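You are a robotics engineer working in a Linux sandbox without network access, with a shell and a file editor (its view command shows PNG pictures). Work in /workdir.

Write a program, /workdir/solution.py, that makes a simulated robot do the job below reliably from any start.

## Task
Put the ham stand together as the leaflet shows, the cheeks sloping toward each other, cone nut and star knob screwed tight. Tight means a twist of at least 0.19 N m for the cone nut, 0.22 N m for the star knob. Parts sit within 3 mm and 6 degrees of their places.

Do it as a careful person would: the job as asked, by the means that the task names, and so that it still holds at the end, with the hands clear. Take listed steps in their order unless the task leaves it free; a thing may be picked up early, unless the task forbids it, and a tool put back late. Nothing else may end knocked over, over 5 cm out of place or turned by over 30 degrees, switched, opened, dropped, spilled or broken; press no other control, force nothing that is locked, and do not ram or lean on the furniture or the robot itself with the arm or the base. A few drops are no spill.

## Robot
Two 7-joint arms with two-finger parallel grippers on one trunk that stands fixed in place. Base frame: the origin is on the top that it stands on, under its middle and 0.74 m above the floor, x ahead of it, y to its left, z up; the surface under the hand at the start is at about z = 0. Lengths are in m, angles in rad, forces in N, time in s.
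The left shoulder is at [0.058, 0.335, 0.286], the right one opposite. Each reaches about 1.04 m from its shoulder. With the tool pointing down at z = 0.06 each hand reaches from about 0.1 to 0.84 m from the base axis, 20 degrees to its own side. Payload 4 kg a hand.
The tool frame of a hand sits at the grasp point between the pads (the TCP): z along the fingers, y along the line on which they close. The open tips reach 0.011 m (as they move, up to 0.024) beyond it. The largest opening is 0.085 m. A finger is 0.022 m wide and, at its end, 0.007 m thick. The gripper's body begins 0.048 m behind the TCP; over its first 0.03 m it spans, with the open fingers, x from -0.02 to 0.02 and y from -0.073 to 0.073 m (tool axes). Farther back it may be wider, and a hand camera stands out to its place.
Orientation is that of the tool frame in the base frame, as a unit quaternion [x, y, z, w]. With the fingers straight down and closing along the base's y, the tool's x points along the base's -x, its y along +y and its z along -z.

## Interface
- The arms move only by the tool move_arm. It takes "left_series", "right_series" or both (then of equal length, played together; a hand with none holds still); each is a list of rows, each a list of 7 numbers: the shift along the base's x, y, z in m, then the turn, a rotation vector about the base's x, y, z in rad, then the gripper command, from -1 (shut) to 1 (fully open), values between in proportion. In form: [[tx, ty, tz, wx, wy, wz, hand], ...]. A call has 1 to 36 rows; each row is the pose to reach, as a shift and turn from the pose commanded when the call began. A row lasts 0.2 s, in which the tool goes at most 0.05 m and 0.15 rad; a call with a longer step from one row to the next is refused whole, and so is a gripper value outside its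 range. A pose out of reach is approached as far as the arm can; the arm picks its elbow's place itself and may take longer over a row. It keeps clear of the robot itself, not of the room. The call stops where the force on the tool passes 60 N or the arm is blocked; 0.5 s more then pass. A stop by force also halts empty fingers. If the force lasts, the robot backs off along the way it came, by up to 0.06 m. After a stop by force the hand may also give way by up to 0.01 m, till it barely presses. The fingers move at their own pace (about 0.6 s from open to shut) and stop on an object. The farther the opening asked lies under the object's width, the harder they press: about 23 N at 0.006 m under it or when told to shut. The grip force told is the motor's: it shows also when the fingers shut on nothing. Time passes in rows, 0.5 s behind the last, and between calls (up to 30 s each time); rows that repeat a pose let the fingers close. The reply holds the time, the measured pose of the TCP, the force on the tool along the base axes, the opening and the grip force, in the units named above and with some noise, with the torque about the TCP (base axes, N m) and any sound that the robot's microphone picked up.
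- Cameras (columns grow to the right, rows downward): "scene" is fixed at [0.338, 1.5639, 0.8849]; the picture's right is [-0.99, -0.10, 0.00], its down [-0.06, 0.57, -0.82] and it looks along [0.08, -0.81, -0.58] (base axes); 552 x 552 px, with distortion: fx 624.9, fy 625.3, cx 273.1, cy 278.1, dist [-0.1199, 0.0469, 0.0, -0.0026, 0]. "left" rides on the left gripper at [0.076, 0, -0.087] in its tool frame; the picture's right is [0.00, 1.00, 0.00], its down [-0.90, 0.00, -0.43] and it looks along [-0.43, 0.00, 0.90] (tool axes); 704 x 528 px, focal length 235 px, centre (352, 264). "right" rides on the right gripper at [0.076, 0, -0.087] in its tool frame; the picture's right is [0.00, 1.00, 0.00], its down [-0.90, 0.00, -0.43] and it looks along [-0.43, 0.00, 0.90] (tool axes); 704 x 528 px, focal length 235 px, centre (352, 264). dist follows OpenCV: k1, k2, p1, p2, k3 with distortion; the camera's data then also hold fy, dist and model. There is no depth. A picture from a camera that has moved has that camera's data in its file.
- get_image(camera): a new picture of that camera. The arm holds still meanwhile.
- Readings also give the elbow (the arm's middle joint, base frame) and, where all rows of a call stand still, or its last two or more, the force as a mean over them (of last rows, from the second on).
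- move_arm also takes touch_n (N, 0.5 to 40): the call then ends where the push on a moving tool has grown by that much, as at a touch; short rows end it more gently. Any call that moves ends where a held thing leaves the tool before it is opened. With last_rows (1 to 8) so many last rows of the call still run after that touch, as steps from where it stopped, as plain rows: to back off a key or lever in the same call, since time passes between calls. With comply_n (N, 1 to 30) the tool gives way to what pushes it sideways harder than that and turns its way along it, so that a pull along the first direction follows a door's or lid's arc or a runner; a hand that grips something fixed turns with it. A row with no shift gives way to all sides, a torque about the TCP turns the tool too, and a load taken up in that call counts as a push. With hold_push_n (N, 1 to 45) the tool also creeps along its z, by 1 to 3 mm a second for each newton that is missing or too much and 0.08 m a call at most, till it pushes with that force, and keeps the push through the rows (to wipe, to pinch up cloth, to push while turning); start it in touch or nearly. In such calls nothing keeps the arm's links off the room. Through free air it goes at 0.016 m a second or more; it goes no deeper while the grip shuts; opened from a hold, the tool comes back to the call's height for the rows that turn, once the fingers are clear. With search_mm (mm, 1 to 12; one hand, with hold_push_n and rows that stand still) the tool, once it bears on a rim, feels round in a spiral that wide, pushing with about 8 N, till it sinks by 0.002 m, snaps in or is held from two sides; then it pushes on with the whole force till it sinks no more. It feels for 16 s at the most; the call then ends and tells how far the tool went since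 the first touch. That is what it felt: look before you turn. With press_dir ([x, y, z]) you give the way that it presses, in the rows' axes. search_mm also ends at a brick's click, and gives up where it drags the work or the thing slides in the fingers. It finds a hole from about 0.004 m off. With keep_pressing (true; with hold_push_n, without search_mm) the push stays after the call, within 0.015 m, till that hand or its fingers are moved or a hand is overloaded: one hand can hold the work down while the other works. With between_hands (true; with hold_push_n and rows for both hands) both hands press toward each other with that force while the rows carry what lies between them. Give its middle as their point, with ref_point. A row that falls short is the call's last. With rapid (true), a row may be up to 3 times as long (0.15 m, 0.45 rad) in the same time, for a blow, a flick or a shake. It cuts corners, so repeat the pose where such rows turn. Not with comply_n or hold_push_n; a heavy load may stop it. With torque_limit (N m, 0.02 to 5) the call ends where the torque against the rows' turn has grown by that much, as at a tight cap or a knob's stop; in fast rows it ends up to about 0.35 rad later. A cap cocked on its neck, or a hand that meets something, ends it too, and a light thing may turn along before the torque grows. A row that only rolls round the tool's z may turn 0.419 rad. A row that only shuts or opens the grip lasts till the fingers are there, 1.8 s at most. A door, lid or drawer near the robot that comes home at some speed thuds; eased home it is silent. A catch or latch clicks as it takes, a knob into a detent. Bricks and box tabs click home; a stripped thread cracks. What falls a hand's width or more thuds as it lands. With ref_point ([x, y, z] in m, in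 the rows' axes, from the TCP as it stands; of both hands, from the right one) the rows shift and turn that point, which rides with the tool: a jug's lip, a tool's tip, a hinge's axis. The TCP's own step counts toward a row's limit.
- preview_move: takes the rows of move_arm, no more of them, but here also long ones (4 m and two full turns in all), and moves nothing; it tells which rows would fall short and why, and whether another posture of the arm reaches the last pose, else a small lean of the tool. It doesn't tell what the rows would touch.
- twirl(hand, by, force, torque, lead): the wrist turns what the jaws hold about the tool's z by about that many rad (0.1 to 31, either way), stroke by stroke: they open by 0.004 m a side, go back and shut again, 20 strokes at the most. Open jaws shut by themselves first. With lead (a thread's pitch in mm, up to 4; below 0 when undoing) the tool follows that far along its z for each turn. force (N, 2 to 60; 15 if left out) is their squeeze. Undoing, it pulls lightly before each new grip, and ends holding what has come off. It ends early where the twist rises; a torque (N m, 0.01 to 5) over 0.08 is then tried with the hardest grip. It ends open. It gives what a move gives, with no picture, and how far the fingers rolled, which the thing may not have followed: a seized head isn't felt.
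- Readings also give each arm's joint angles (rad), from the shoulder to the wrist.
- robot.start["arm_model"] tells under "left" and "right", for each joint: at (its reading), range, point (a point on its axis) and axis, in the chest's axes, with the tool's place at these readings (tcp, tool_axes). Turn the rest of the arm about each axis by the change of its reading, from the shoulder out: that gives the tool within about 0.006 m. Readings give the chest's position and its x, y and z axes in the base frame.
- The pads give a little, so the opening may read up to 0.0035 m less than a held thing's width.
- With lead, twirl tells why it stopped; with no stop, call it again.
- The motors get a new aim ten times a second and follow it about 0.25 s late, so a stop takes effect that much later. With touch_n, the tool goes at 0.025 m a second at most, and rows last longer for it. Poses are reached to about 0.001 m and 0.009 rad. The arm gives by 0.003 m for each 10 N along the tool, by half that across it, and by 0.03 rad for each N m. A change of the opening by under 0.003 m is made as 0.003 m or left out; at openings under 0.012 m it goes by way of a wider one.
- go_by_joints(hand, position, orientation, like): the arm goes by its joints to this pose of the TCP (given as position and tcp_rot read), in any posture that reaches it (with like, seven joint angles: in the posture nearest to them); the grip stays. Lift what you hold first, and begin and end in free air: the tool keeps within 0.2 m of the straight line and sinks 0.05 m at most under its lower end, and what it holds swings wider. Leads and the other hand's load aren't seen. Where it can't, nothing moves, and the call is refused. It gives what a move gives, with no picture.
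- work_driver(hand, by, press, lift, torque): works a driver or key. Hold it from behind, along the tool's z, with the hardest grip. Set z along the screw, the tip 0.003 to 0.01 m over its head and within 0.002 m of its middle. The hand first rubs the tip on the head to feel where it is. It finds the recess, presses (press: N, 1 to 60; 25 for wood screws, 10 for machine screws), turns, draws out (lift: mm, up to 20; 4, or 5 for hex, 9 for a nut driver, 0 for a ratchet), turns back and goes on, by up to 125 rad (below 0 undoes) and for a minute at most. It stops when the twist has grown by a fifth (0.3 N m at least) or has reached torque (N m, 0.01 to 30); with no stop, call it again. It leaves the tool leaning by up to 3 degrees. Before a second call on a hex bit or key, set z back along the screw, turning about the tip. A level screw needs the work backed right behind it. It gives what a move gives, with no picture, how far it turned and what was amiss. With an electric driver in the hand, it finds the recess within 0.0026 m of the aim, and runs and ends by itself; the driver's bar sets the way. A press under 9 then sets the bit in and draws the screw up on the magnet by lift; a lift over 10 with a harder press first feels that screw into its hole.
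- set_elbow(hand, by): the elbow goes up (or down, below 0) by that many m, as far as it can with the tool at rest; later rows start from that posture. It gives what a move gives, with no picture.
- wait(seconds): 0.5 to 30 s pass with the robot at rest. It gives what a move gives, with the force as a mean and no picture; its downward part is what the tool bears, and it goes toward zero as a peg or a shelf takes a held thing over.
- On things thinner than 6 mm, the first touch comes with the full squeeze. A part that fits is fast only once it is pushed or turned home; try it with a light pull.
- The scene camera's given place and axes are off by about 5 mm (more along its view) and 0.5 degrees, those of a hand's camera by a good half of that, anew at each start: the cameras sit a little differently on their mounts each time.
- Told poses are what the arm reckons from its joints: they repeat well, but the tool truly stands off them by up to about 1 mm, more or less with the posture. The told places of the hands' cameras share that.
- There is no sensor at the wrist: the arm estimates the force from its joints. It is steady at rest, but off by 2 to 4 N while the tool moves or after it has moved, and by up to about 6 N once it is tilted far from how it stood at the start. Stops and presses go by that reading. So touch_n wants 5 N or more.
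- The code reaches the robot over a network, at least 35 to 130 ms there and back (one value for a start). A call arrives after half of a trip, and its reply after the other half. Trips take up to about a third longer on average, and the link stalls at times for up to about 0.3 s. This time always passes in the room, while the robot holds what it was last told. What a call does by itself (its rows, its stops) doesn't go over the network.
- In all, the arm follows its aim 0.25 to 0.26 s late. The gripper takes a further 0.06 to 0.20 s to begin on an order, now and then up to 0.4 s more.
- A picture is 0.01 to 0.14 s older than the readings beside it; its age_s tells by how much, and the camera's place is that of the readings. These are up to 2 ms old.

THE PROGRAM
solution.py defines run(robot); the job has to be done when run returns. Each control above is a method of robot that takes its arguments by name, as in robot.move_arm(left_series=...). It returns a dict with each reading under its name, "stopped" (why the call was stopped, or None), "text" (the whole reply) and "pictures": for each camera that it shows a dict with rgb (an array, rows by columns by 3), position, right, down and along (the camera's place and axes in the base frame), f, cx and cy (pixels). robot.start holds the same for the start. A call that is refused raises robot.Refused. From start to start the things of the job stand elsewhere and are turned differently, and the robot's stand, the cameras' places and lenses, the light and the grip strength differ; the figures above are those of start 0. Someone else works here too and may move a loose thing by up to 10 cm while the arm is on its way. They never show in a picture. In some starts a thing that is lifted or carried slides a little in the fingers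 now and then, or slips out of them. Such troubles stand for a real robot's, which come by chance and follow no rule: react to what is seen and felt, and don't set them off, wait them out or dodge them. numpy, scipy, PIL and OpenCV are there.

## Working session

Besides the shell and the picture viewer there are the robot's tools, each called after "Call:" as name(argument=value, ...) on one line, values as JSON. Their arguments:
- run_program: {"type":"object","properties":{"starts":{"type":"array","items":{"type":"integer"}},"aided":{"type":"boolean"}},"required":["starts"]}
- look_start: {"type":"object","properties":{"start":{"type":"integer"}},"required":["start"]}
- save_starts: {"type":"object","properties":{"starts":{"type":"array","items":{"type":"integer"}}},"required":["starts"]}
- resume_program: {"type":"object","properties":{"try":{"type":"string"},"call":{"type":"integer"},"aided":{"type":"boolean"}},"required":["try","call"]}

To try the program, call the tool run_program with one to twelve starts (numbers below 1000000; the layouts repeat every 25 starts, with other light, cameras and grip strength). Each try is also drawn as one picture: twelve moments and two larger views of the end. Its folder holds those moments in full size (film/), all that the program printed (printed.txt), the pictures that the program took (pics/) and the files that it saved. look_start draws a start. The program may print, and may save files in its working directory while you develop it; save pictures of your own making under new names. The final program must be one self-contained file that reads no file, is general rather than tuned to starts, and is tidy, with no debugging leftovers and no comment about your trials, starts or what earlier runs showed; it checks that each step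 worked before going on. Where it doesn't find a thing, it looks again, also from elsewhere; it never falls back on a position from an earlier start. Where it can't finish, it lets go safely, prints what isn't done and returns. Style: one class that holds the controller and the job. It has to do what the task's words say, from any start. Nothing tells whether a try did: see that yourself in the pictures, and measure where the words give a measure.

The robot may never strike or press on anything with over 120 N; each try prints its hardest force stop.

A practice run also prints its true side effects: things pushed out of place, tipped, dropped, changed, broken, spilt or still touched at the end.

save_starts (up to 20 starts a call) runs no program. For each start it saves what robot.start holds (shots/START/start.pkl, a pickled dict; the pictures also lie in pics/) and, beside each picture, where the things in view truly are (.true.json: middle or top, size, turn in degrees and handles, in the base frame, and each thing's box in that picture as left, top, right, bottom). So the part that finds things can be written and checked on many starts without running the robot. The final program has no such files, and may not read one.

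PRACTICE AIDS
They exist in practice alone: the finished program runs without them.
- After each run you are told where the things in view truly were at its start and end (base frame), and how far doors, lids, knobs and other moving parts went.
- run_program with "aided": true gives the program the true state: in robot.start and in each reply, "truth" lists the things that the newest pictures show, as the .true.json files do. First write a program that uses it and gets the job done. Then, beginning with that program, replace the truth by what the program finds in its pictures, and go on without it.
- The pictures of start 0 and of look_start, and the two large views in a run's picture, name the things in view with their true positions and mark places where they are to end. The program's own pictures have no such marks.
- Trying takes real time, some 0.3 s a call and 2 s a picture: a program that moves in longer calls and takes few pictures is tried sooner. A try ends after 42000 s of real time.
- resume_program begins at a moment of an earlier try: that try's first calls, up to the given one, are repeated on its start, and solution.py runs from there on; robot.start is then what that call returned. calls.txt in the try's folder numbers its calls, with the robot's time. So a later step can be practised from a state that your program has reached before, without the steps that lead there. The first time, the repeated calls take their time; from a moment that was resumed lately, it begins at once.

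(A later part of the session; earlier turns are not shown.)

```bash
cd /workdir && cat dev/src/f_finding.py dev/src/g_planning.py
```

```text
    # ------------------------------------------------------------ looking

    def view_from(self, camera):
        """A camera's newest picture as a view, which knows what the robot hides in it."""
        view = make_view(self.state["pictures"][camera])
        view.mount, view.aim = self.mounts[camera], None
        view.screens = [(np.eye(4), MAST, 0)] + [(np.eye(4), self.arm_solids(hand), 0) for hand in HANDS if hand != camera]
        view.held = {load.thing.name: load.thing.place for load in self.loads.values() if load}
        if camera in HANDS:
            view.screens += [(self.tool(camera), hand_screens(self.opening(camera)), 0.7 * MM),
                             (pose(self.shoulders[camera] * (1, 1, 0)), COLUMN, 0)]
        return view

    def look(self, camera):
        self.order("get_image", camera=camera)
        return self.view_from(camera)

    def among(self, views, thing, searching=False):
        """Views in which the other known things hide what stands behind them."""
        found = []
        for view in views:
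            others = [(view.held.get(other.name, other.place), other.kind.model, 0.5 * MM)
                      for other in self.things.values() if other is not thing]
            found.append(Record(**{**vars(view), "screens": view.screens + others}))
            if searching:
                found[-1].depth = depth_map(found[-1])
                if not view.cues:
                    read_cues(view)
        return found

    def viewpoints(self, hand, point, distance):
        """Tool poses from which the hand's camera faces a point, and what each one costs."""
        lean, bearing, roll, farther = np.reshape(np.meshgrid(
            (0, 0.3, 0.6), np.arange(8) * np.pi / 4, np.arange(12) * np.pi / 6, (1, 1.2, 1.5, 2)), (4, -1))
        tools = spin(bearing) @ spin(lean, Y) @ spin(roll - bearing) @ spin(np.pi, X)
        eyes = tools @ CAMERA
        tools[:, :3, 3] = point - distance * farther[:, None] * eyes[:, :3, 2] - eyes[:, :3, 3]
        gaps, slack = self.room(hand, tools, self.body(hand), self.obstacles(hand))
        costs = np.where((gaps > 0.025) & (slack > 0.1), 4 * (farther - 1) + 1 - slack.clip(None, 1), np.inf)
        others = [(thing.place, thing.kind.bulk, 0.01) for thing in self.things.values()
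                  if length((middle_of(thing.kind, thing.place) - point)[:2]) > 0.03]
        costs += 3 * hidden((tools @ CAMERA)[:, :3, 3], point + 0.02 * Z, others)
        return tools, costs + 0.15 * length(turn_between(self.tool(hand), tools))

    def view_of(self, hand, point, distance, earlier=(), steep=1.0):
        """Takes the camera to face a point, if it can from above, and unlike earlier views."""
        tools, costs = self.viewpoints(hand, point, distance)
        eyes = tools @ CAMERA
        costs += 3 * steep * eyes[:, 2, 2]
        alike = [view.told for view in earlier if view.aim is not None and length(view.aim - point) < 0.1]
        if alike:
            costs -= np.min([4 * length(eyes[:, :3, 2] - told[:3, 2]).clip(0, 0.6)
                             + 0.3 * length(turn_between(told, eyes)) for told in alike], axis=0)
        for choice in np.argsort(costs)[:4]:
            if np.isfinite(costs[choice]) and self.travel(hand, tools[choice]):
                break
        view = self.look(hand)
        view.aim = point
        return view

    def least_seen(self, views, centre, radius):
        """The spot on the table, about a centre, that is most worth another look."""
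        spots = centre * (1, 1, 0) + radius * np.reshape(np.mgrid[-1:1:25j, -1:1:25j, 0:1], (3, -1)).T
        spots += np.outer(self.ground(spots) + 0.02, Z)
        need = np.exp(-2 * (length((spots - centre)[:, :2]) / radius) ** 2) * (spots[:, 0] > -0.1)
        need *= clearance(spots[:, None], 0, [obstacle(thing.place, thing.kind.bulk) for thing in self.things.values()]) > 0
        for view in self.among(views, None):
            local = carry(inverse(eye_of(view)), spots)
            shown = project(view, local)[1] & ~hidden(spots, eye_of(view)[:3, 3], view.screens)
            need *= np.exp(-view.focal * shown / length(local) / 400)
        need = ndimage.gaussian_filter(need.reshape(25, 25), 1.5).ravel()
        for view in views:
            if view.aim is not None:
                need *= length(spots - view.aim).clip(0, 0.15)
        return spots[need.argmax()]

    def calibrate(self, views):
        """Finds how a camera sits on its hand, from views of the board taken from several sides."""
        board = self.things["board"]
        place = fit(board.kind.model, board.place, self.among(views, board), (0.01, 0.01, 0.001, 0, 0, 0.05),
                    reaches=(14, 10, 8, 6, 4, 3, 2, 2, 2, 2), calibrate=True)[0]
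        self.note(board, settle(board.kind, both_ways(board.kind, place[None]), self.among(views, board, True), LYING)[0])

    def take_turn(self, hand):
        """Makes a hand the working one. On its first turn it calibrates its camera."""
        if hand != self.working:
            self.require(self.park(HANDS[hand == "left"]), "the idle hand can't make way")
            self.working = hand
        if hand not in self.calibrated:
            views = []
            for _ in range(6):
                views.append(self.view_of(hand, self.things["board"].place[:3, 3] + 0.04 * Z, 0.25, views, 0))
            self.calibrate(views)
            self.calibrated.add(hand)

    def nearer_hand(self, point):
        return min(HANDS, key=lambda hand: length((point - self.shoulders[hand])[:2]) - 0.3 * (hand == self.working))

    # ------------------------------------------------------------ finding things

    def note(self, thing, place):
        """Notes where a thing is; what has been built goes along with the board."""
        if thing.kind.name == "board":
            for part in self.built.values():
                part.place = place @ inverse(thing.place) @ part.place
        thing.place = place
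        self.things[thing.name] = thing

    def ground(self, spots):
        """How high a part would lie at these spots: on the table, the board, a block or the stand's arm."""
        heights = np.zeros(len(spots))
        for thing in self.things.values():
            if thing.name in ("board", "block", "holder") or thing is self.built.get("arm"):
                corner, frame = thing.kind.model.solids[0].max(axis=0), thing.place
                over = (np.abs((spots - frame[:3, 3])[:, :2] @ frame[:2, :2]) < corner[:2]).all(axis=1)
                heights[over] = np.maximum(heights[over], frame[2, 3] + corner[2])
        return heights

    def scatter(self, kind, spots, tumbled):
        """Guesses of how a thing lies at these spots: on one of its sides, or if it has tumbled, leaning on something."""
        count, chance = len(spots), self.chance
        rests = chance.integers(len(kind.rests), size=count)
        places = spin(chance.uniform(0, 2 * np.pi, count)) @ kind.rests[rests]
        heights = self.ground(spots) * bool(kind.grips)
        heights -= kind.tenon * ((heights > 0) & (rests == 0) & (chance.uniform(size=count) < 0.7))
        if tumbled:
            places = pose(turn=chance.normal(size=(count, 3)) * 0.35) @ places
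            low = carry(places, kind.outline[::len(kind.outline) // 40 + 1])[..., 2].min(axis=1)
            heights = chance.uniform(0, heights + 0.01) - low
        return pose(spots + np.outer(heights, Z)) @ places

    def seek(self, thing, views, centre, radius, tumbled=False):
        """The place within a radius at which the views show a thing best, and the merit of that place."""
        kind, views, chance = thing.kind, self.among(views, thing, True), self.chance
        count, size = int(3000 + 50000 * radius), 0.004 + 0.1 * min(kind.radius, 0.12)
        spots = centre * (1, 1, 0) + radius * np.sqrt(chance.uniform(size=(count, 1))) * (
            spin(chance.uniform(0, 2 * np.pi, count))[:, :3, 0])
        spots = np.vstack([centre * (1, 1, 0), spots[on_table(spots, kind.radius + 0.03, views) | (self.ground(spots) > 0)]])
        spots = spots[np.argsort(-likeness(kind, self.scatter(kind, spots, tumbled), views, 2 * size, 12))]
        spots = spots[np.sort(np.unique((spots / size).round(), axis=0, return_index=True)[1])[:500]]
        spots = np.resize(spots, (10000, 3)) + chance.normal(size=(10000, 3)) * (size, size, 0)
        places = climb(kind, self.scatter(kind, spots, tumbled), views, np.array([1, 1, *[tumbled] * 3, 1]), chance)
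        return settle(kind, both_ways(kind, places), views, LOOSE if tumbled else LYING)

    def survey(self):
        """Finds the board, then the other things round it, from above anything that may stand on the table."""
        board, middle = Record(name="board", kind=KINDS["board"]), np.array([0.45, 0, 0])
        views = [self.view_from(camera) for camera in self.state["pictures"]]
        for hand in HANDS:
            self.wake(hand)
        for _ in range(8):
            place, merit = self.seek(board, views, middle, 0.8)
            if merit > LIKELY:
                break
            spot = self.least_seen(views, middle, 0.7)
            views.append(self.view_of(self.nearer_hand(spot), spot, 0.42, views))
        self.require(merit > LIKELY, "the board was not found")
        self.note(board, place)
        hand = self.nearer_hand(place[:3, 3])
        self.park(HANDS[hand == "left"])
        self.working = hand

        missing = [Record(name=name, kind=KINDS[name]) for name in ("leaflet", "block", "holder")]
        missing += [Record(name=step.name, kind=step.kind) for step in sorted(STEPS, key=lambda step: -step.kind.radius)]
        views = []
        while missing and len(views) < 18:
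            for _ in range(3 if views else 6):
                views.append(self.view_of(hand, self.least_seen(views, board.place[:3, 3], 0.55), 0.4, views))
            self.calibrate(views)
            for thing in missing:
                place, merit = self.seek(thing, views, board.place[:3, 3], 0.6 if thing.name == "leaflet" else 0.8)
                if merit > LIKELY:
                    self.note(thing, place)
                    self.track(thing, views)
            missing = [thing for thing in missing if thing.name not in self.things]
        lost = [thing.name for thing in missing if thing.kind.grips]
        self.require(not lost, "not found: " + ", ".join(lost))
        self.unseen = []

    def track(self, thing, views):
        """Corrects a thing's place from some views. Tells whether they confirm it."""
        raised = thing.name == "board" or thing.kind.grips and self.ground(middle_of(thing.kind, thing.place)[None])[0]
        flat = None if raised else laid_flat(thing.kind, thing.place)
        place, freedom = (thing.place, LYING) if flat is None else (flat, FLAT)
        views, found = self.among(views, thing), []
        for shift in MM * np.vstack([(0, 0, 0), ring(3.5, 0, 5), ring(7, 0, 7)]):
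            fitted, support = fit(thing.kind.model, pose(shift) @ place, views, freedom)
            found.append((support - 10 * length((fitted - place)[:3, 3]), fitted))
            if found[-1][0] > 0.62:
                break
        support, place = max(found, key=lambda each: each[0])
        if support > 0.35:
            self.note(thing, place)
        return support > 0.35

    def regain(self, thing, views, spread, freedom, pivot):
        """The best place for a thing that may have slid or turned a little about a pivot, and its merit."""
        kind, views, guess = thing.kind, self.among(views, thing, True), thing.place
        for share in (1, 0.6, 0.3, 0.15):
            slips = self.chance.normal(size=(1500, 6)) * np.linspace(0, share, 1500)[:, None] ** 0.5 * spread
            tried = pivot @ pose(slips[:, :3], slips[:, 3:]) @ inverse(pivot) @ guess
            guess = tried[likeness(kind, tried, views, 0.003 * share).argmax()]
        turned = pivot @ pose(turn=np.outer((0.35, -0.35), spread[3:])) @ inverse(pivot) @ thing.place
        return settle(kind, [thing.place, guess, *turned], views, freedom, pivot, 8)

    def search(self, thing, views, radius):
        """The best place for a thing and its merit: about where it was, or else upset or moved by up to a radius."""
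        centre = middle_of(thing.kind, thing.place)
        place, merit = self.regain(thing, views, NUDGED, LYING, pose(centre))
        ways = [lambda: self.seek(thing, views, centre, radius)]
        if thing.kind.grips:
            ways += [lambda: self.regain(thing, views, UPSET, LOOSE, pose(centre)),
                     lambda: self.seek(thing, views, centre, radius, True)]
        for way in ways:
            if merit < SURE and (other := way())[1] > merit + 0.03:
                place, merit = other
        return place, merit

    def locate(self, thing):
        """Looks closely at a thing, and if it is not where it should be, further and further round. Returns the close views."""
        kind, views = thing.kind, []
        centre = aim = middle_of(kind, thing.place)
        reach = 0.12 + kind.radius
        self.unseen = [obstacle(pose(centre * (1, 1, 0)), hulls([lathe((reach / MM, 0), (reach / MM, kind.height / MM))]))]
        try:
            for radius in np.linspace(0.12, 0.75, 10):
                target = self.least_seen(views, centre, radius) if aim is None else aim
                hand = self.nearer_hand(target)
                self.take_turn(hand)
                if not self.loads[hand]:
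                    self.set_jaws(hand, FULL_OPENING)
                for _ in range(1 if aim is None else 2):
                    views.append(self.view_of(hand, target, 0.3 if aim is None else 0.17 + 0.8 * kind.radius, views))
                place, merit = self.search(thing, views, radius)
                middle = middle_of(kind, place)
                close = aim is not None and length((middle - aim)[:2]) < 0.05
                if merit > LIKELY and close:
                    self.note(thing, place)
                    self.track(thing, views[-2:])
                    return views[-2:]
                aim = middle if merit > 0.7 * LIKELY and not close else None
            raise LookupError(f"the {thing.name} was not found")
        finally:
            self.unseen = []


    # ------------------------------------------------------------ choosing grips

    def strain(self, hand, thing, tools, openings):
        """What it costs to have the hand open round a thing at these poses; infinite where it can't be."""
        costs, obstacles = np.full(tools.shape[:-2], np.inf), self.obstacles(hand, [thing.name])
        within = (tools[..., 2, 3] - 0.1 * tools[..., 2, 2] > 0.05) & (posture(self.shoulders[hand], tools).slack > 0)
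        for opening in np.unique(openings):
            able = within & np.equal(openings, opening)
            both = np.stack([tools[able], tools[able] @ pose(-STAND_OFF * Z)])
            gaps, slack = self.room(hand, both, hand_balls(opening), obstacles)
            strain = 2 * (1 - slack).clip(0) ** 2 + 150 * (0.008 - gaps).clip(0) + 0.5 * (hand != self.working)
            costs[able] = np.where((gaps > 0.0003) & (slack > 0), strain, np.inf).max(axis=0)
        for tried in self.tried_grips:
            near = length(tools[..., :3, 3] - tried[:3, 3]) < 0.02
            costs[near] += 1.5 * (dot(tools[near][:, :3, 1:3], tried[:3, 1:3]).sum(axis=1) > 1.98)
        return costs

    def grip_costs(self, hand, thing, grips, places, putting=False):
        """For each place, look-alike turn and grip of a thing, the cost of taking it there or of putting it there."""
        tools = np.array([grip.held if putting else grip.tool for grip in grips])
        tools = pose(0.004 * putting * Z) @ places[..., None, None, :, :] @ thing.kind.twins[:, None] @ tools
        costs = self.strain(hand, thing, tools, [grip.width + RELEASE if putting else grip.opening for grip in grips])
        # A camera that hangs under the hand faces the thing squarely, and can't see it tip in the fingers.
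        return costs + 8 * putting * (-tools[..., 2, 0]).clip(0)

    def seat(self, step):
        """Where a step's part belongs. The seat stands upright, whatever play its parent has."""
        seat = self.things[step.parent].place @ step.seat
        return righted(seat, seat[:3, 2], carry(seat, step.mouth[None])[0])

    def seat_costs(self, hand, thing, grips, step):
        """For each look-alike turn and grip of a thing, the cost of seating it."""
        seats = np.array([pose(height * Z) @ self.seat(step) for height in (-0.002, step.travel + HOVER)])
        return self.grip_costs(hand, thing, grips, seats, True).max(axis=0) + [grip.cost for grip in grips]

    def free_spots(self, thing):
        """Places on the table with room round them, between the parts, where a thing can be set down."""
        others = [other for other in self.things.values() if other is not thing]
        corners = np.array([other.place[:2, 3] for other in self.things.values()] + [(0.3, 0)])
        spots = np.reshape(np.meshgrid(np.arange(0.2, 0.75, 0.03), np.arange(-0.7, 0.7, 0.03), 0.02), (3, -1)).T
        edges = ConvexHull(corners).equations
        spots = spots[(spots[:, :2] @ edges[:, :2].T + edges[:, 2]).max(axis=1) < 0]
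        gaps = np.min([clearance(spots[:, None] + Z, 0, [obstacle(pose(Z) @ other.place, other.kind.bulk)], 0.12)
                       for other in others], axis=0)
        reach = np.min([np.abs(length(spots - shoulder * (1, 1, 0)) - 0.48) for shoulder in self.shoulders.values()], axis=0)
        merit, chosen = gaps - 0.2 * reach, []
        while len(chosen) < 6 and np.isfinite(merit).any():
            chosen.append(spots[merit.argmax()] * (1, 1, 0))
            merit[length(spots - spots[merit.argmax()]) < 0.08] = -np.inf
        return np.array(chosen)

    def stops(self, thing, step):
        """Poses in which a thing can lie on free spots, the cost of getting it from each one to its seat,
        and for each hand and grip the cost of going by way of the best stop."""
        kind, turns = thing.kind, spin(np.arange(12) * np.pi / 6)
        stops = np.array([pose(spot) @ turn @ rest for spot in self.free_spots(thing) for rest in kind.rests
                          for turn in turns[:1 if kind.round and abs(rest[2, 2]) > 0.99 else 12]])
        corners = carry(stops, kind.outline[::len(kind.outline) // 60 + 1]) + 0.02 * Z
        stops = stops[clearance(corners, 0, self.obstacles(self.working, [thing.name])) > 0.01]
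        puts, takes = (np.array([self.grip_costs(hand, thing, kind.grips, stops, putting).min(axis=1) for hand in HANDS])
                       for putting in (True, False))
        onward = seats = np.array([self.seat_costs(hand, thing, kind.grips, step).min(axis=0) for hand in HANDS])
        for _ in range(3):
            rest = REGRIP_COST + (takes + onward[:, None]).min(axis=(0, 2))
            by_stop = (puts + rest[:, None]).min(axis=1, initial=np.inf) + [0.3 * grip.cost for grip in kind.grips]
            onward = np.minimum(seats, by_stop)
        return stops, rest, by_stop

    def rough_grips(self, thing):
        """Grips with the jaws level, for a thing that leans or is hard to reach. They only serve to move it."""
        lean, bearing, roll = np.reshape(np.meshgrid(np.arange(5) * 0.25, np.arange(12) * np.pi / 6,
                                                     np.arange(24) * np.pi / 12), (3, -1))
        axes = spin(bearing) @ spin(lean, Y) @ spin(roll - bearing) @ spin(np.pi, X)
        axes = axes[np.abs(axes[:, 2, 1]) < 0.3]
        found = []
        for heart, back in itertools.product(carry(thing.place, thing.kind.hearts), (0.012, 0.018)):
            tools = inverse(thing.place) @ pose(heart) @ axes
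            local = carry(inverse(tools), thing.kind.outline)
            between = (np.abs(local[..., 0]) < 0.016) & (local[..., 2] < 0.03 - back)
            low, high = (np.where(between, side * local[..., 1], 0).max(axis=1) for side in (-1, 1))
            palm = (np.abs(local[..., 0]) < 0.06) & (np.abs(local[..., 1]) < 0.05) & (local[..., 2] < -0.035 - back)
            for index in np.flatnonzero((low + high < 0.066) & (low + high > 0.008) & ~palm.any(axis=1)):
                tool, width = tools[index] @ pose((0, (high - low)[index] / 2, -back)), (low + high)[index].round(3)
                found.append(Record(tool=tool, held=tool, width=width, opening=width.round(2) + 0.014,
                                    cost=3 * REGRIP_COST + 60 * width + 100 * back))
        return found

    def plan(self, thing, step):
        """The best hand and grip for a thing: to take it straight to its seat, or else to a stop on the table."""
        grips = thing.kind.grips
        picks = np.array([self.grip_costs(hand, thing, grips, thing.place) for hand in HANDS])
        onward = np.array([self.seat_costs(hand, thing, grips, step).min(axis=0) for hand in HANDS])
        direct = np.isfinite(onward)
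        if (picks + onward[:, None]).min() > REGRIP_COST:
            by_stop = self.stops(thing, step)[2]
            direct, onward = onward < by_stop, np.minimum(onward, by_stop)
        costs = picks + onward[:, None]
        if not np.isfinite(costs.min()) and (rough := self.rough_grips(thing)):
            grips, direct = rough, np.zeros((2, len(rough)), bool)
            tools = thing.place @ np.array([grip.tool for grip in grips])
            costs = np.array([[self.strain(hand, thing, tools, [grip.opening for grip in grips])] for hand in HANDS])
            costs += [grip.cost for grip in grips]
        hand, twin, grip = np.unravel_index(costs.argmin(), costs.shape)
        return Record(cost=costs.min(), hand=HANDS[hand], twin=thing.kind.twins[twin], grip=grips[grip],
                      direct=direct[hand, grip])

    def plan_turning(self, thing, step):
        """The best hand and pose for turning a screwed part: upright if that can be, with room for a whole stroke."""
        grip, options = thing.kind.grips[0], []
        upright = self.seat(step) @ folds(24) @ grip.tool
        pads = pose(carry(upright[0], (fingertip(grip.width) - 0.006) * Z[None])[0])
        for hand, lean in itertools.product(HANDS, np.radians([0, 2, 4, 5, 6, 7, 8, 9, 10, 12])):
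            across = np.cross(unit((pads[:3, 3] - self.shoulders[hand]) * (1, 1, 0)), Z)
            tools = pads @ spin(lean, across) @ inverse(pads) @ upright
            costs = ndimage.maximum_filter1d(self.strain(hand, thing, tools, grip.opening), 11, mode="wrap") + 30 * lean
            options.append(Record(cost=costs.min(), hand=hand, grip=grip,
                                  tool=pose((thing.place - self.seat(step))[2, 3] * Z) @ tools[costs.argmin()]))
        return min(options, key=lambda option: option.cost)
```

```bash
cd /workdir && cat dev/src/h_job.py
```

```text
    # ------------------------------------------------------------ taking and putting down

    def pick(self, thing, plan):
        """Takes a thing and lifts it clear."""
        hand, grip = plan.hand, plan.grip
        self.require(np.isfinite(plan.cost), f"no hand can get at the {thing.name}")
        self.take_turn(hand)
        self.screwed.pop(thing.name, None)
        thing.place = expected = thing.place @ plan.twin
        self.tried_grips.append(expected @ grip.tool)
        self.set_jaws(hand, max(grip.opening, 0.06))
        self.require(self.travel(hand, expected @ grip.tool @ pose(-STAND_OFF * Z)), f"the {thing.name} is out of reach")
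        seen = self.track(thing, [self.look(hand)])
        shift, turn, _ = misfit(thing.kind, thing.place, expected)
        self.require(seen and length(shift) < 0.012 and turn < 0.2, f"the {thing.name} is not where it was seen")
        tool = thing.place @ grip.tool
        self.set_jaws(hand, grip.opening)
        self.glide(hand, tool @ pose(-0.06 * Z))
        self.require(not self.glide(hand, tool, touch_n=10), f"the way to the {thing.name} is blocked")
        self.set_jaws(hand, 0)
        self.require(abs(self.opening(hand) - grip.width) < 0.005 or grip.cost > REGRIP_COST, f"the grip missed the {thing.name}")
        self.loads[hand] = Record(thing=thing, width=self.opening(hand) + 0.001, place=inverse(grip.held))
        self.glide(hand, pose(0.045 * Z) @ tool, 0.008, rest=1)

    def measure_load(self, hand):
        """Measures how the thing lies in the fingers now. Returns the view."""
        load, view = self.loads[hand], self.look(hand)
        place, merit = self.regain(load.thing, [view], SLIDING, GRIPPED, self.tool(hand))
        self.require(merit > DOUBTFUL, f"the {load.thing.name} can't be made out in the fingers")
        load.place, load.thing.place = inverse(self.tool(hand)) @ place, place
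        view.held[load.thing.name] = place
        return view

    def grip_now(self, hand):
        load = self.loads[hand]
        return Record(held=inverse(load.place), width=load.width, cost=0.0)

    def handiest(self, hand, places, costs):
        """Among places for the carried thing, the one that is cheapest when the way there is counted too."""
        self.require(np.isfinite(costs).any(), f"there is no way to put the {self.loads[hand].thing.name} there")
        best = np.argsort(costs)[:24]
        tools = (self.tool(hand), *places[best] @ inverse(self.loads[hand].place))
        polar = np.array([to_polar(self.shoulders[hand], tool) for tool in tools])
        return best[np.argmin(costs[best] + 0.5 * polar_span(polar[1:] - polar[0]))]

    def let_go(self, hand):
        """Opens the fingers a little and draws the hand back along them."""
        self.loads[hand] = None
        self.set_jaws(hand, max(self.jaws[hand], self.opening(hand) + RELEASE))
        self.glide(hand, self.tool(hand) @ pose(-STAND_OFF * Z), 0.01, rest=1)

    def lower(self, hand, depth):
        """Lets the hand sink till what it carries touches. Tells whether it did."""
        return bool(self.nudge(hand, -depth * Z, 0.002, touch_n=6))

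    def set_down(self, hand, step):
        """Lays the carried thing on the table: in the way that is best for the next grip, or else as it hangs."""
        load, thing = self.loads[hand], self.loads[hand].thing
        stops, rest, _ = self.stops(thing, step)
        hanging = pose(-middle_of(thing.kind, thing.place)) @ thing.place
        hanging = pose(-lowest(thing.kind, hanging) * Z) @ hanging
        others = [pose(spot) @ turn @ hanging for spot in self.free_spots(thing) for turn in folds(12)]
        stops, rest = np.vstack([stops, others]), np.append(rest.clip(None, 20), np.full(len(others), 30))
        costs = self.grip_costs(hand, thing, [self.grip_now(hand)], stops, True)[..., 0] + rest[:, None]
        stops = (stops[:, None] @ thing.kind.twins).reshape(-1, 4, 4)
        stop = stops[self.handiest(hand, stops, costs.ravel())]
        hover = pose(0.025 * Z) @ stop
        self.require(self.travel(hand, hover @ inverse(load.place)), "the way to a free spot is blocked")
        with contextlib.suppress(RuntimeError):
            self.measure_load(hand)
        if apart(thing.place, hover) > 0.005:
            self.travel(hand, hover @ inverse(load.place))
        self.lower(hand, lowest(thing.kind, thing.place) + 0.004)
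        self.let_go(hand)

    # ------------------------------------------------------------ putting parts together

    def vantage(self, hand, tool, mouth):
        """A pose beside the given one, from which the camera sees the mouth of a seat past the carried thing."""
        load = self.loads[hand]
        shifts = MM * lathe((0, 25), (20, 20), (40, 20), (60, 20), count=8)
        tools = pose(shifts) @ tool
        gaps, slack = self.room(hand, tools, self.body(hand), self.obstacles(hand))
        covered = [hidden(mouth + MM * lathe((10, 0), (22, 0), count=12), (each @ CAMERA)[:3, 3],
                          [(each @ load.place, load.thing.kind.model, 0.002), (each, hand_screens(load.width), 0.002)]).mean()
                   for each in tools]
        return tools[np.argmin(covered + 6 * length(shifts) + 2 * (gaps < 0.006) + 2 * (slack < 0.05))]

    def line_up(self, hand, step):
        """Brings the carried thing right over its seat, after seeing both in one picture. Returns the seat."""
        load, thing, parent = self.loads[hand], self.loads[hand].thing, self.things[step.parent]
        lift = pose((step.travel + HOVER) * Z)
        for _ in range(4):
            costs = self.seat_costs(hand, thing, [self.grip_now(hand)], step)[:, 0]
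            twin = thing.kind.twins[self.handiest(hand, self.seat(step) @ thing.kind.twins, costs)]
            planned = lift @ self.seat(step) @ twin @ inverse(load.place)
            self.require(self.travel(hand, self.vantage(hand, planned, carry(self.seat(step), step.mouth[None]))),
                         f"the {thing.name} can't be carried to its place")
            self.require(self.track(parent, [self.measure_load(hand)]), f"the {parent.name} is not where it was")
            seat, measured = self.seat(step) @ twin, load.place
            if apart(lift @ seat @ inverse(measured), planned) < 0.008:
                self.glide(hand, lift @ seat @ inverse(measured), 0.008, rest=1)
                self.measure_load(hand)
                if length(load.place[:3, 3] - measured[:3, 3]) < 0.002:
                    load.place = measured
                    return seat
        raise RuntimeError(f"the {thing.name} doesn't stay still in the fingers")

    def tap(self, hand, seat, spot):
        """Lowers the carried thing till it touches, at a spot beside its seat. Returns where it came to rest."""
        load = self.loads[hand]
        height = (load.thing.place - seat)[2, 3]
        self.glide(hand, pose(spot + height * Z) @ seat @ inverse(load.place), rest=1)
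        aside = (load.thing.place - seat)[:3, 3] * (1, 1, 0)
        self.lower(hand, height + 0.005)
        return aside, (load.thing.place - seat)[2, 3]

    def feel_in(self, hand, step, seat):
        """Taps the carried thing down where its seat most likely is, then beside that, till it goes in.

        The jaws centre a thing between them, so the doubt is greatest along their faces.
        """
        grid = MM * np.reshape(np.mgrid[-4:4:25j, -7:7:43j, 0:1], (3, -1)).T
        jaws = spin(heading(self.tool(hand)[:3, 1]))
        spots, belief = carry(jaws, grid), 1 / (1 + length(grid / (0.0013, 0.0019, 1)) ** 2) ** 2
        catches = np.exp(-(length(grid[:, None] - grid) / CATCH) ** 4)
        misses = []
        if step.thread:
            misses.append(self.tap(hand, seat, 0.007 * jaws[:3, 0])[1])
            self.nudge(hand, 0.005 * Z)
        for _ in range(24):
            aside, height = self.tap(hand, seat, spots[np.argmax(catches @ belief)])
            if height < (np.median(misses) - 0.0015 if step.thread else step.rim - 0.0045):
                return
            misses.append(height)
            belief *= 1 - 0.9 * np.exp(-(length(spots - aside) / CATCH) ** 4)
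            self.nudge(hand, 0.005 * Z)
        raise RuntimeError(f"the {self.loads[hand].thing.name} doesn't go in")

    def insert(self, hand, step):
        """Puts the carried thing into its seat, or a screwed one on to its thread, and lets go once it is seen there."""
        thing = self.loads[hand].thing
        seat = self.line_up(hand, step)
        self.feel_in(hand, step, seat)
        if not step.thread and (thing.place - seat)[2, 3] > 0.002:
            self.nudge(hand, -((thing.place - seat)[2, 3] + 0.004) * Z, 0.001, touch_n=12)
        with contextlib.suppress(RuntimeError):
            self.measure_load(hand)
        shift, turn = misfit(thing.kind, thing.place, seat)[:2]
        self.require(length(shift[:2]) < 0.008 and turn < 0.25 and shift[2] < step.rim + (0.003 if step.thread else -0.003),
                     f"the {thing.name} did not go in")
        self.let_go(hand)

    def tighten(self, thing, step, plan):
        """Grips a screwed part from above and turns it till the twist has risen."""
        hand, parent = plan.hand, self.things[step.parent]
        tool = inverse(parent.place) @ plan.tool
        self.take_turn(hand)
        self.set_jaws(hand, 0.06)
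        self.require(self.travel(hand, parent.place @ tool @ pose(-0.05 * Z)), f"the {thing.name} is out of reach")
        self.require(self.track(parent, [self.look(hand)]), f"the {parent.name} is not where it was")
        self.set_jaws(hand, plan.grip.opening)
        self.require(not self.glide(hand, parent.place @ tool, touch_n=10), f"the way to the {thing.name} is blocked")
        self.screwed[step.name] = False
        self.screwed[step.name] = self.twirl(hand, step.thread)
        self.let_go(hand)

    def twirl(self, hand, thread):
        """Screws down what is between the fingers. Tells whether the twist rose well over what makes it tight.

        A rise counts once it is felt again, or once the fingers have rolled for more than the thread's length.
        """
        start, rolled, rises, least = self.tool(hand), 0.0, 0, thread.tight + 0.04
        for call in range(8):
            self.order("twirl", hand=hand, by=12, lead=thread.pitch, force=60 if rises else 20,
                       torque=thread.firm if call < 6 else least)
            self.jaws[hand] = self.opening(hand)
            slipped = re.search(r"at about ([\d.]+) N m", self.state["text"])
            rises += "rose to the torque" in self.state["text"] or bool(slipped and float(slipped[1]) >= least)
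            rolled += self.state["fingers rolled"]
            if rises + (rolled > 45) >= 2:
                return True
            self.nudge(hand, (start - self.tool(hand))[:3, 3] * (1, 1, 0))
        return False

    # ------------------------------------------------------------ the job

    def inspect(self, thing, step):
        """Finds a thing. Tells whether it is in line with its seat, and whether it is down in that too."""
        parent, views = self.things[step.parent], self.locate(thing)
        if length(misfit(thing.kind, thing.place, self.seat(step))[0]) < 0.04 and not self.track(parent, views):
            self.locate(parent)
        shift, turn, twin = misfit(thing.kind, thing.place, self.seat(step))
        thing.place = thing.place @ inverse(twin)
        leeway = 2.5 if step.name in self.screwed else 1.5 if step.thread else 1
        in_line = length(shift[:2]) < 0.003 * leeway and turn < 0.1 * leeway and shift[2] < step.rim
        return in_line, in_line and shift[2] < 0.0027

    def review(self):
        """Looks over the work, and finds anew whatever is no longer where it was."""
        board = self.things["board"]
        self.set_jaws(self.working, FULL_OPENING)
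        view = self.view_of(self.working, board.place[:3, 3], 0.42)

        def gone(thing):
            return likeness(thing.kind, thing.place[None], self.among([view], thing, True), 0.004, benefit=1) < DOUBTFUL

        if gone(board):
            self.locate(board)
        for step in STEPS:
            if gone(self.things[step.name]) and not self.inspect(self.things[step.name], step)[1]:
                self.built.pop(step.name, None)

    def recover(self, step):
        """Frees the working hand after a trouble: it lays down what it carries and draws back."""
        hand = self.working
        with contextlib.suppress(RuntimeError):
            if self.loads[hand]:
                self.glide(hand, pose(0.04 * Z) @ self.tool(hand), 0.008, rest=1)
                with contextlib.suppress(RuntimeError):
                    self.measure_load(hand)
                return self.set_down(hand, step)
        if self.loads[hand]:
            self.lower(hand, 0.3)
        self.let_go(hand)

    def shift(self, thing, step, plan):
        """Moves a thing to a free spot on the table."""
        self.pick(thing, plan)
        with contextlib.suppress(RuntimeError):
            self.measure_load(plan.hand)
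        self.set_down(plan.hand, step)

    def clear_way(self, thing, step, planner):
        """Moves aside the loose part that keeps the hands from a thing."""
        loose = [other for other in STEPS if other is not step and other.name not in self.built]
        for other in sorted(loose, key=lambda other: length((self.things[other.name].place - thing.place)[:2, 3]))[:3]:
            blocker = self.things.pop(other.name)
            helps = np.isfinite(planner(thing, step).cost)
            self.things[other.name] = blocker
            if helps:
                self.locate(blocker)
                self.shift(blocker, other, self.plan(blocker, other))
                return self.locate(blocker)
        raise RuntimeError(f"no hand can get at the {thing.name}")

    def advance(self, step):
        """Looks how far a step has got, and does what comes next in it."""
        thing = self.things[step.name]
        in_line, down = self.inspect(thing, step)
        if down and (not step.thread or self.screwed.get(step.name)):
            thing.place, self.built[step.name] = self.seat(step), thing
            return self.review()
        on_thread = in_line and step.thread
        planner = self.plan_turning if on_thread else self.plan
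        plan = planner(thing, step)
        if not np.isfinite(plan.cost):
            self.clear_way(thing, step, planner)
        elif on_thread:
            self.tighten(thing, step, plan)
        elif plan.direct:
            self.pick(thing, plan)
            self.measure_load(plan.hand)
            self.insert(plan.hand, step)
        else:
            self.shift(thing, step, plan)

    def assemble(self):
        """Works at the first step of the leaflet that is not done, till all are."""
        troubles = (RuntimeError, LookupError, self.robot.Refused)
        tries = {step.name: 18 for step in STEPS}
        while step := next((step for step in STEPS if step.name not in self.built), None):
            self.require(tries[step.name] > 0, f"the {step.name} could not be put in its place")
            tries[step.name] -= 1
            try:
                self.advance(step)
            except troubles as trouble:
                print(f"{step.name}: {trouble}; trying again")
                tries[step.name] -= 6 * isinstance(trouble, LookupError)
                with contextlib.suppress(*troubles):
                    self.recover(step)
                    self.review()

    def work(self):
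        try:
            self.survey()
            self.assemble()
        except (RuntimeError, self.robot.Refused) as trouble:
            print(f"Stopped: {trouble}")
        for hand in HANDS:
            with contextlib.suppress(RuntimeError, self.robot.Refused):
                self.park(hand)
        missing = [step.name for step in STEPS if step.name not in self.built]
        print("Not done: " + ", ".join(missing) if missing else "The ham stand is put together.")


def run(robot):
    HamStand(robot).work()
```

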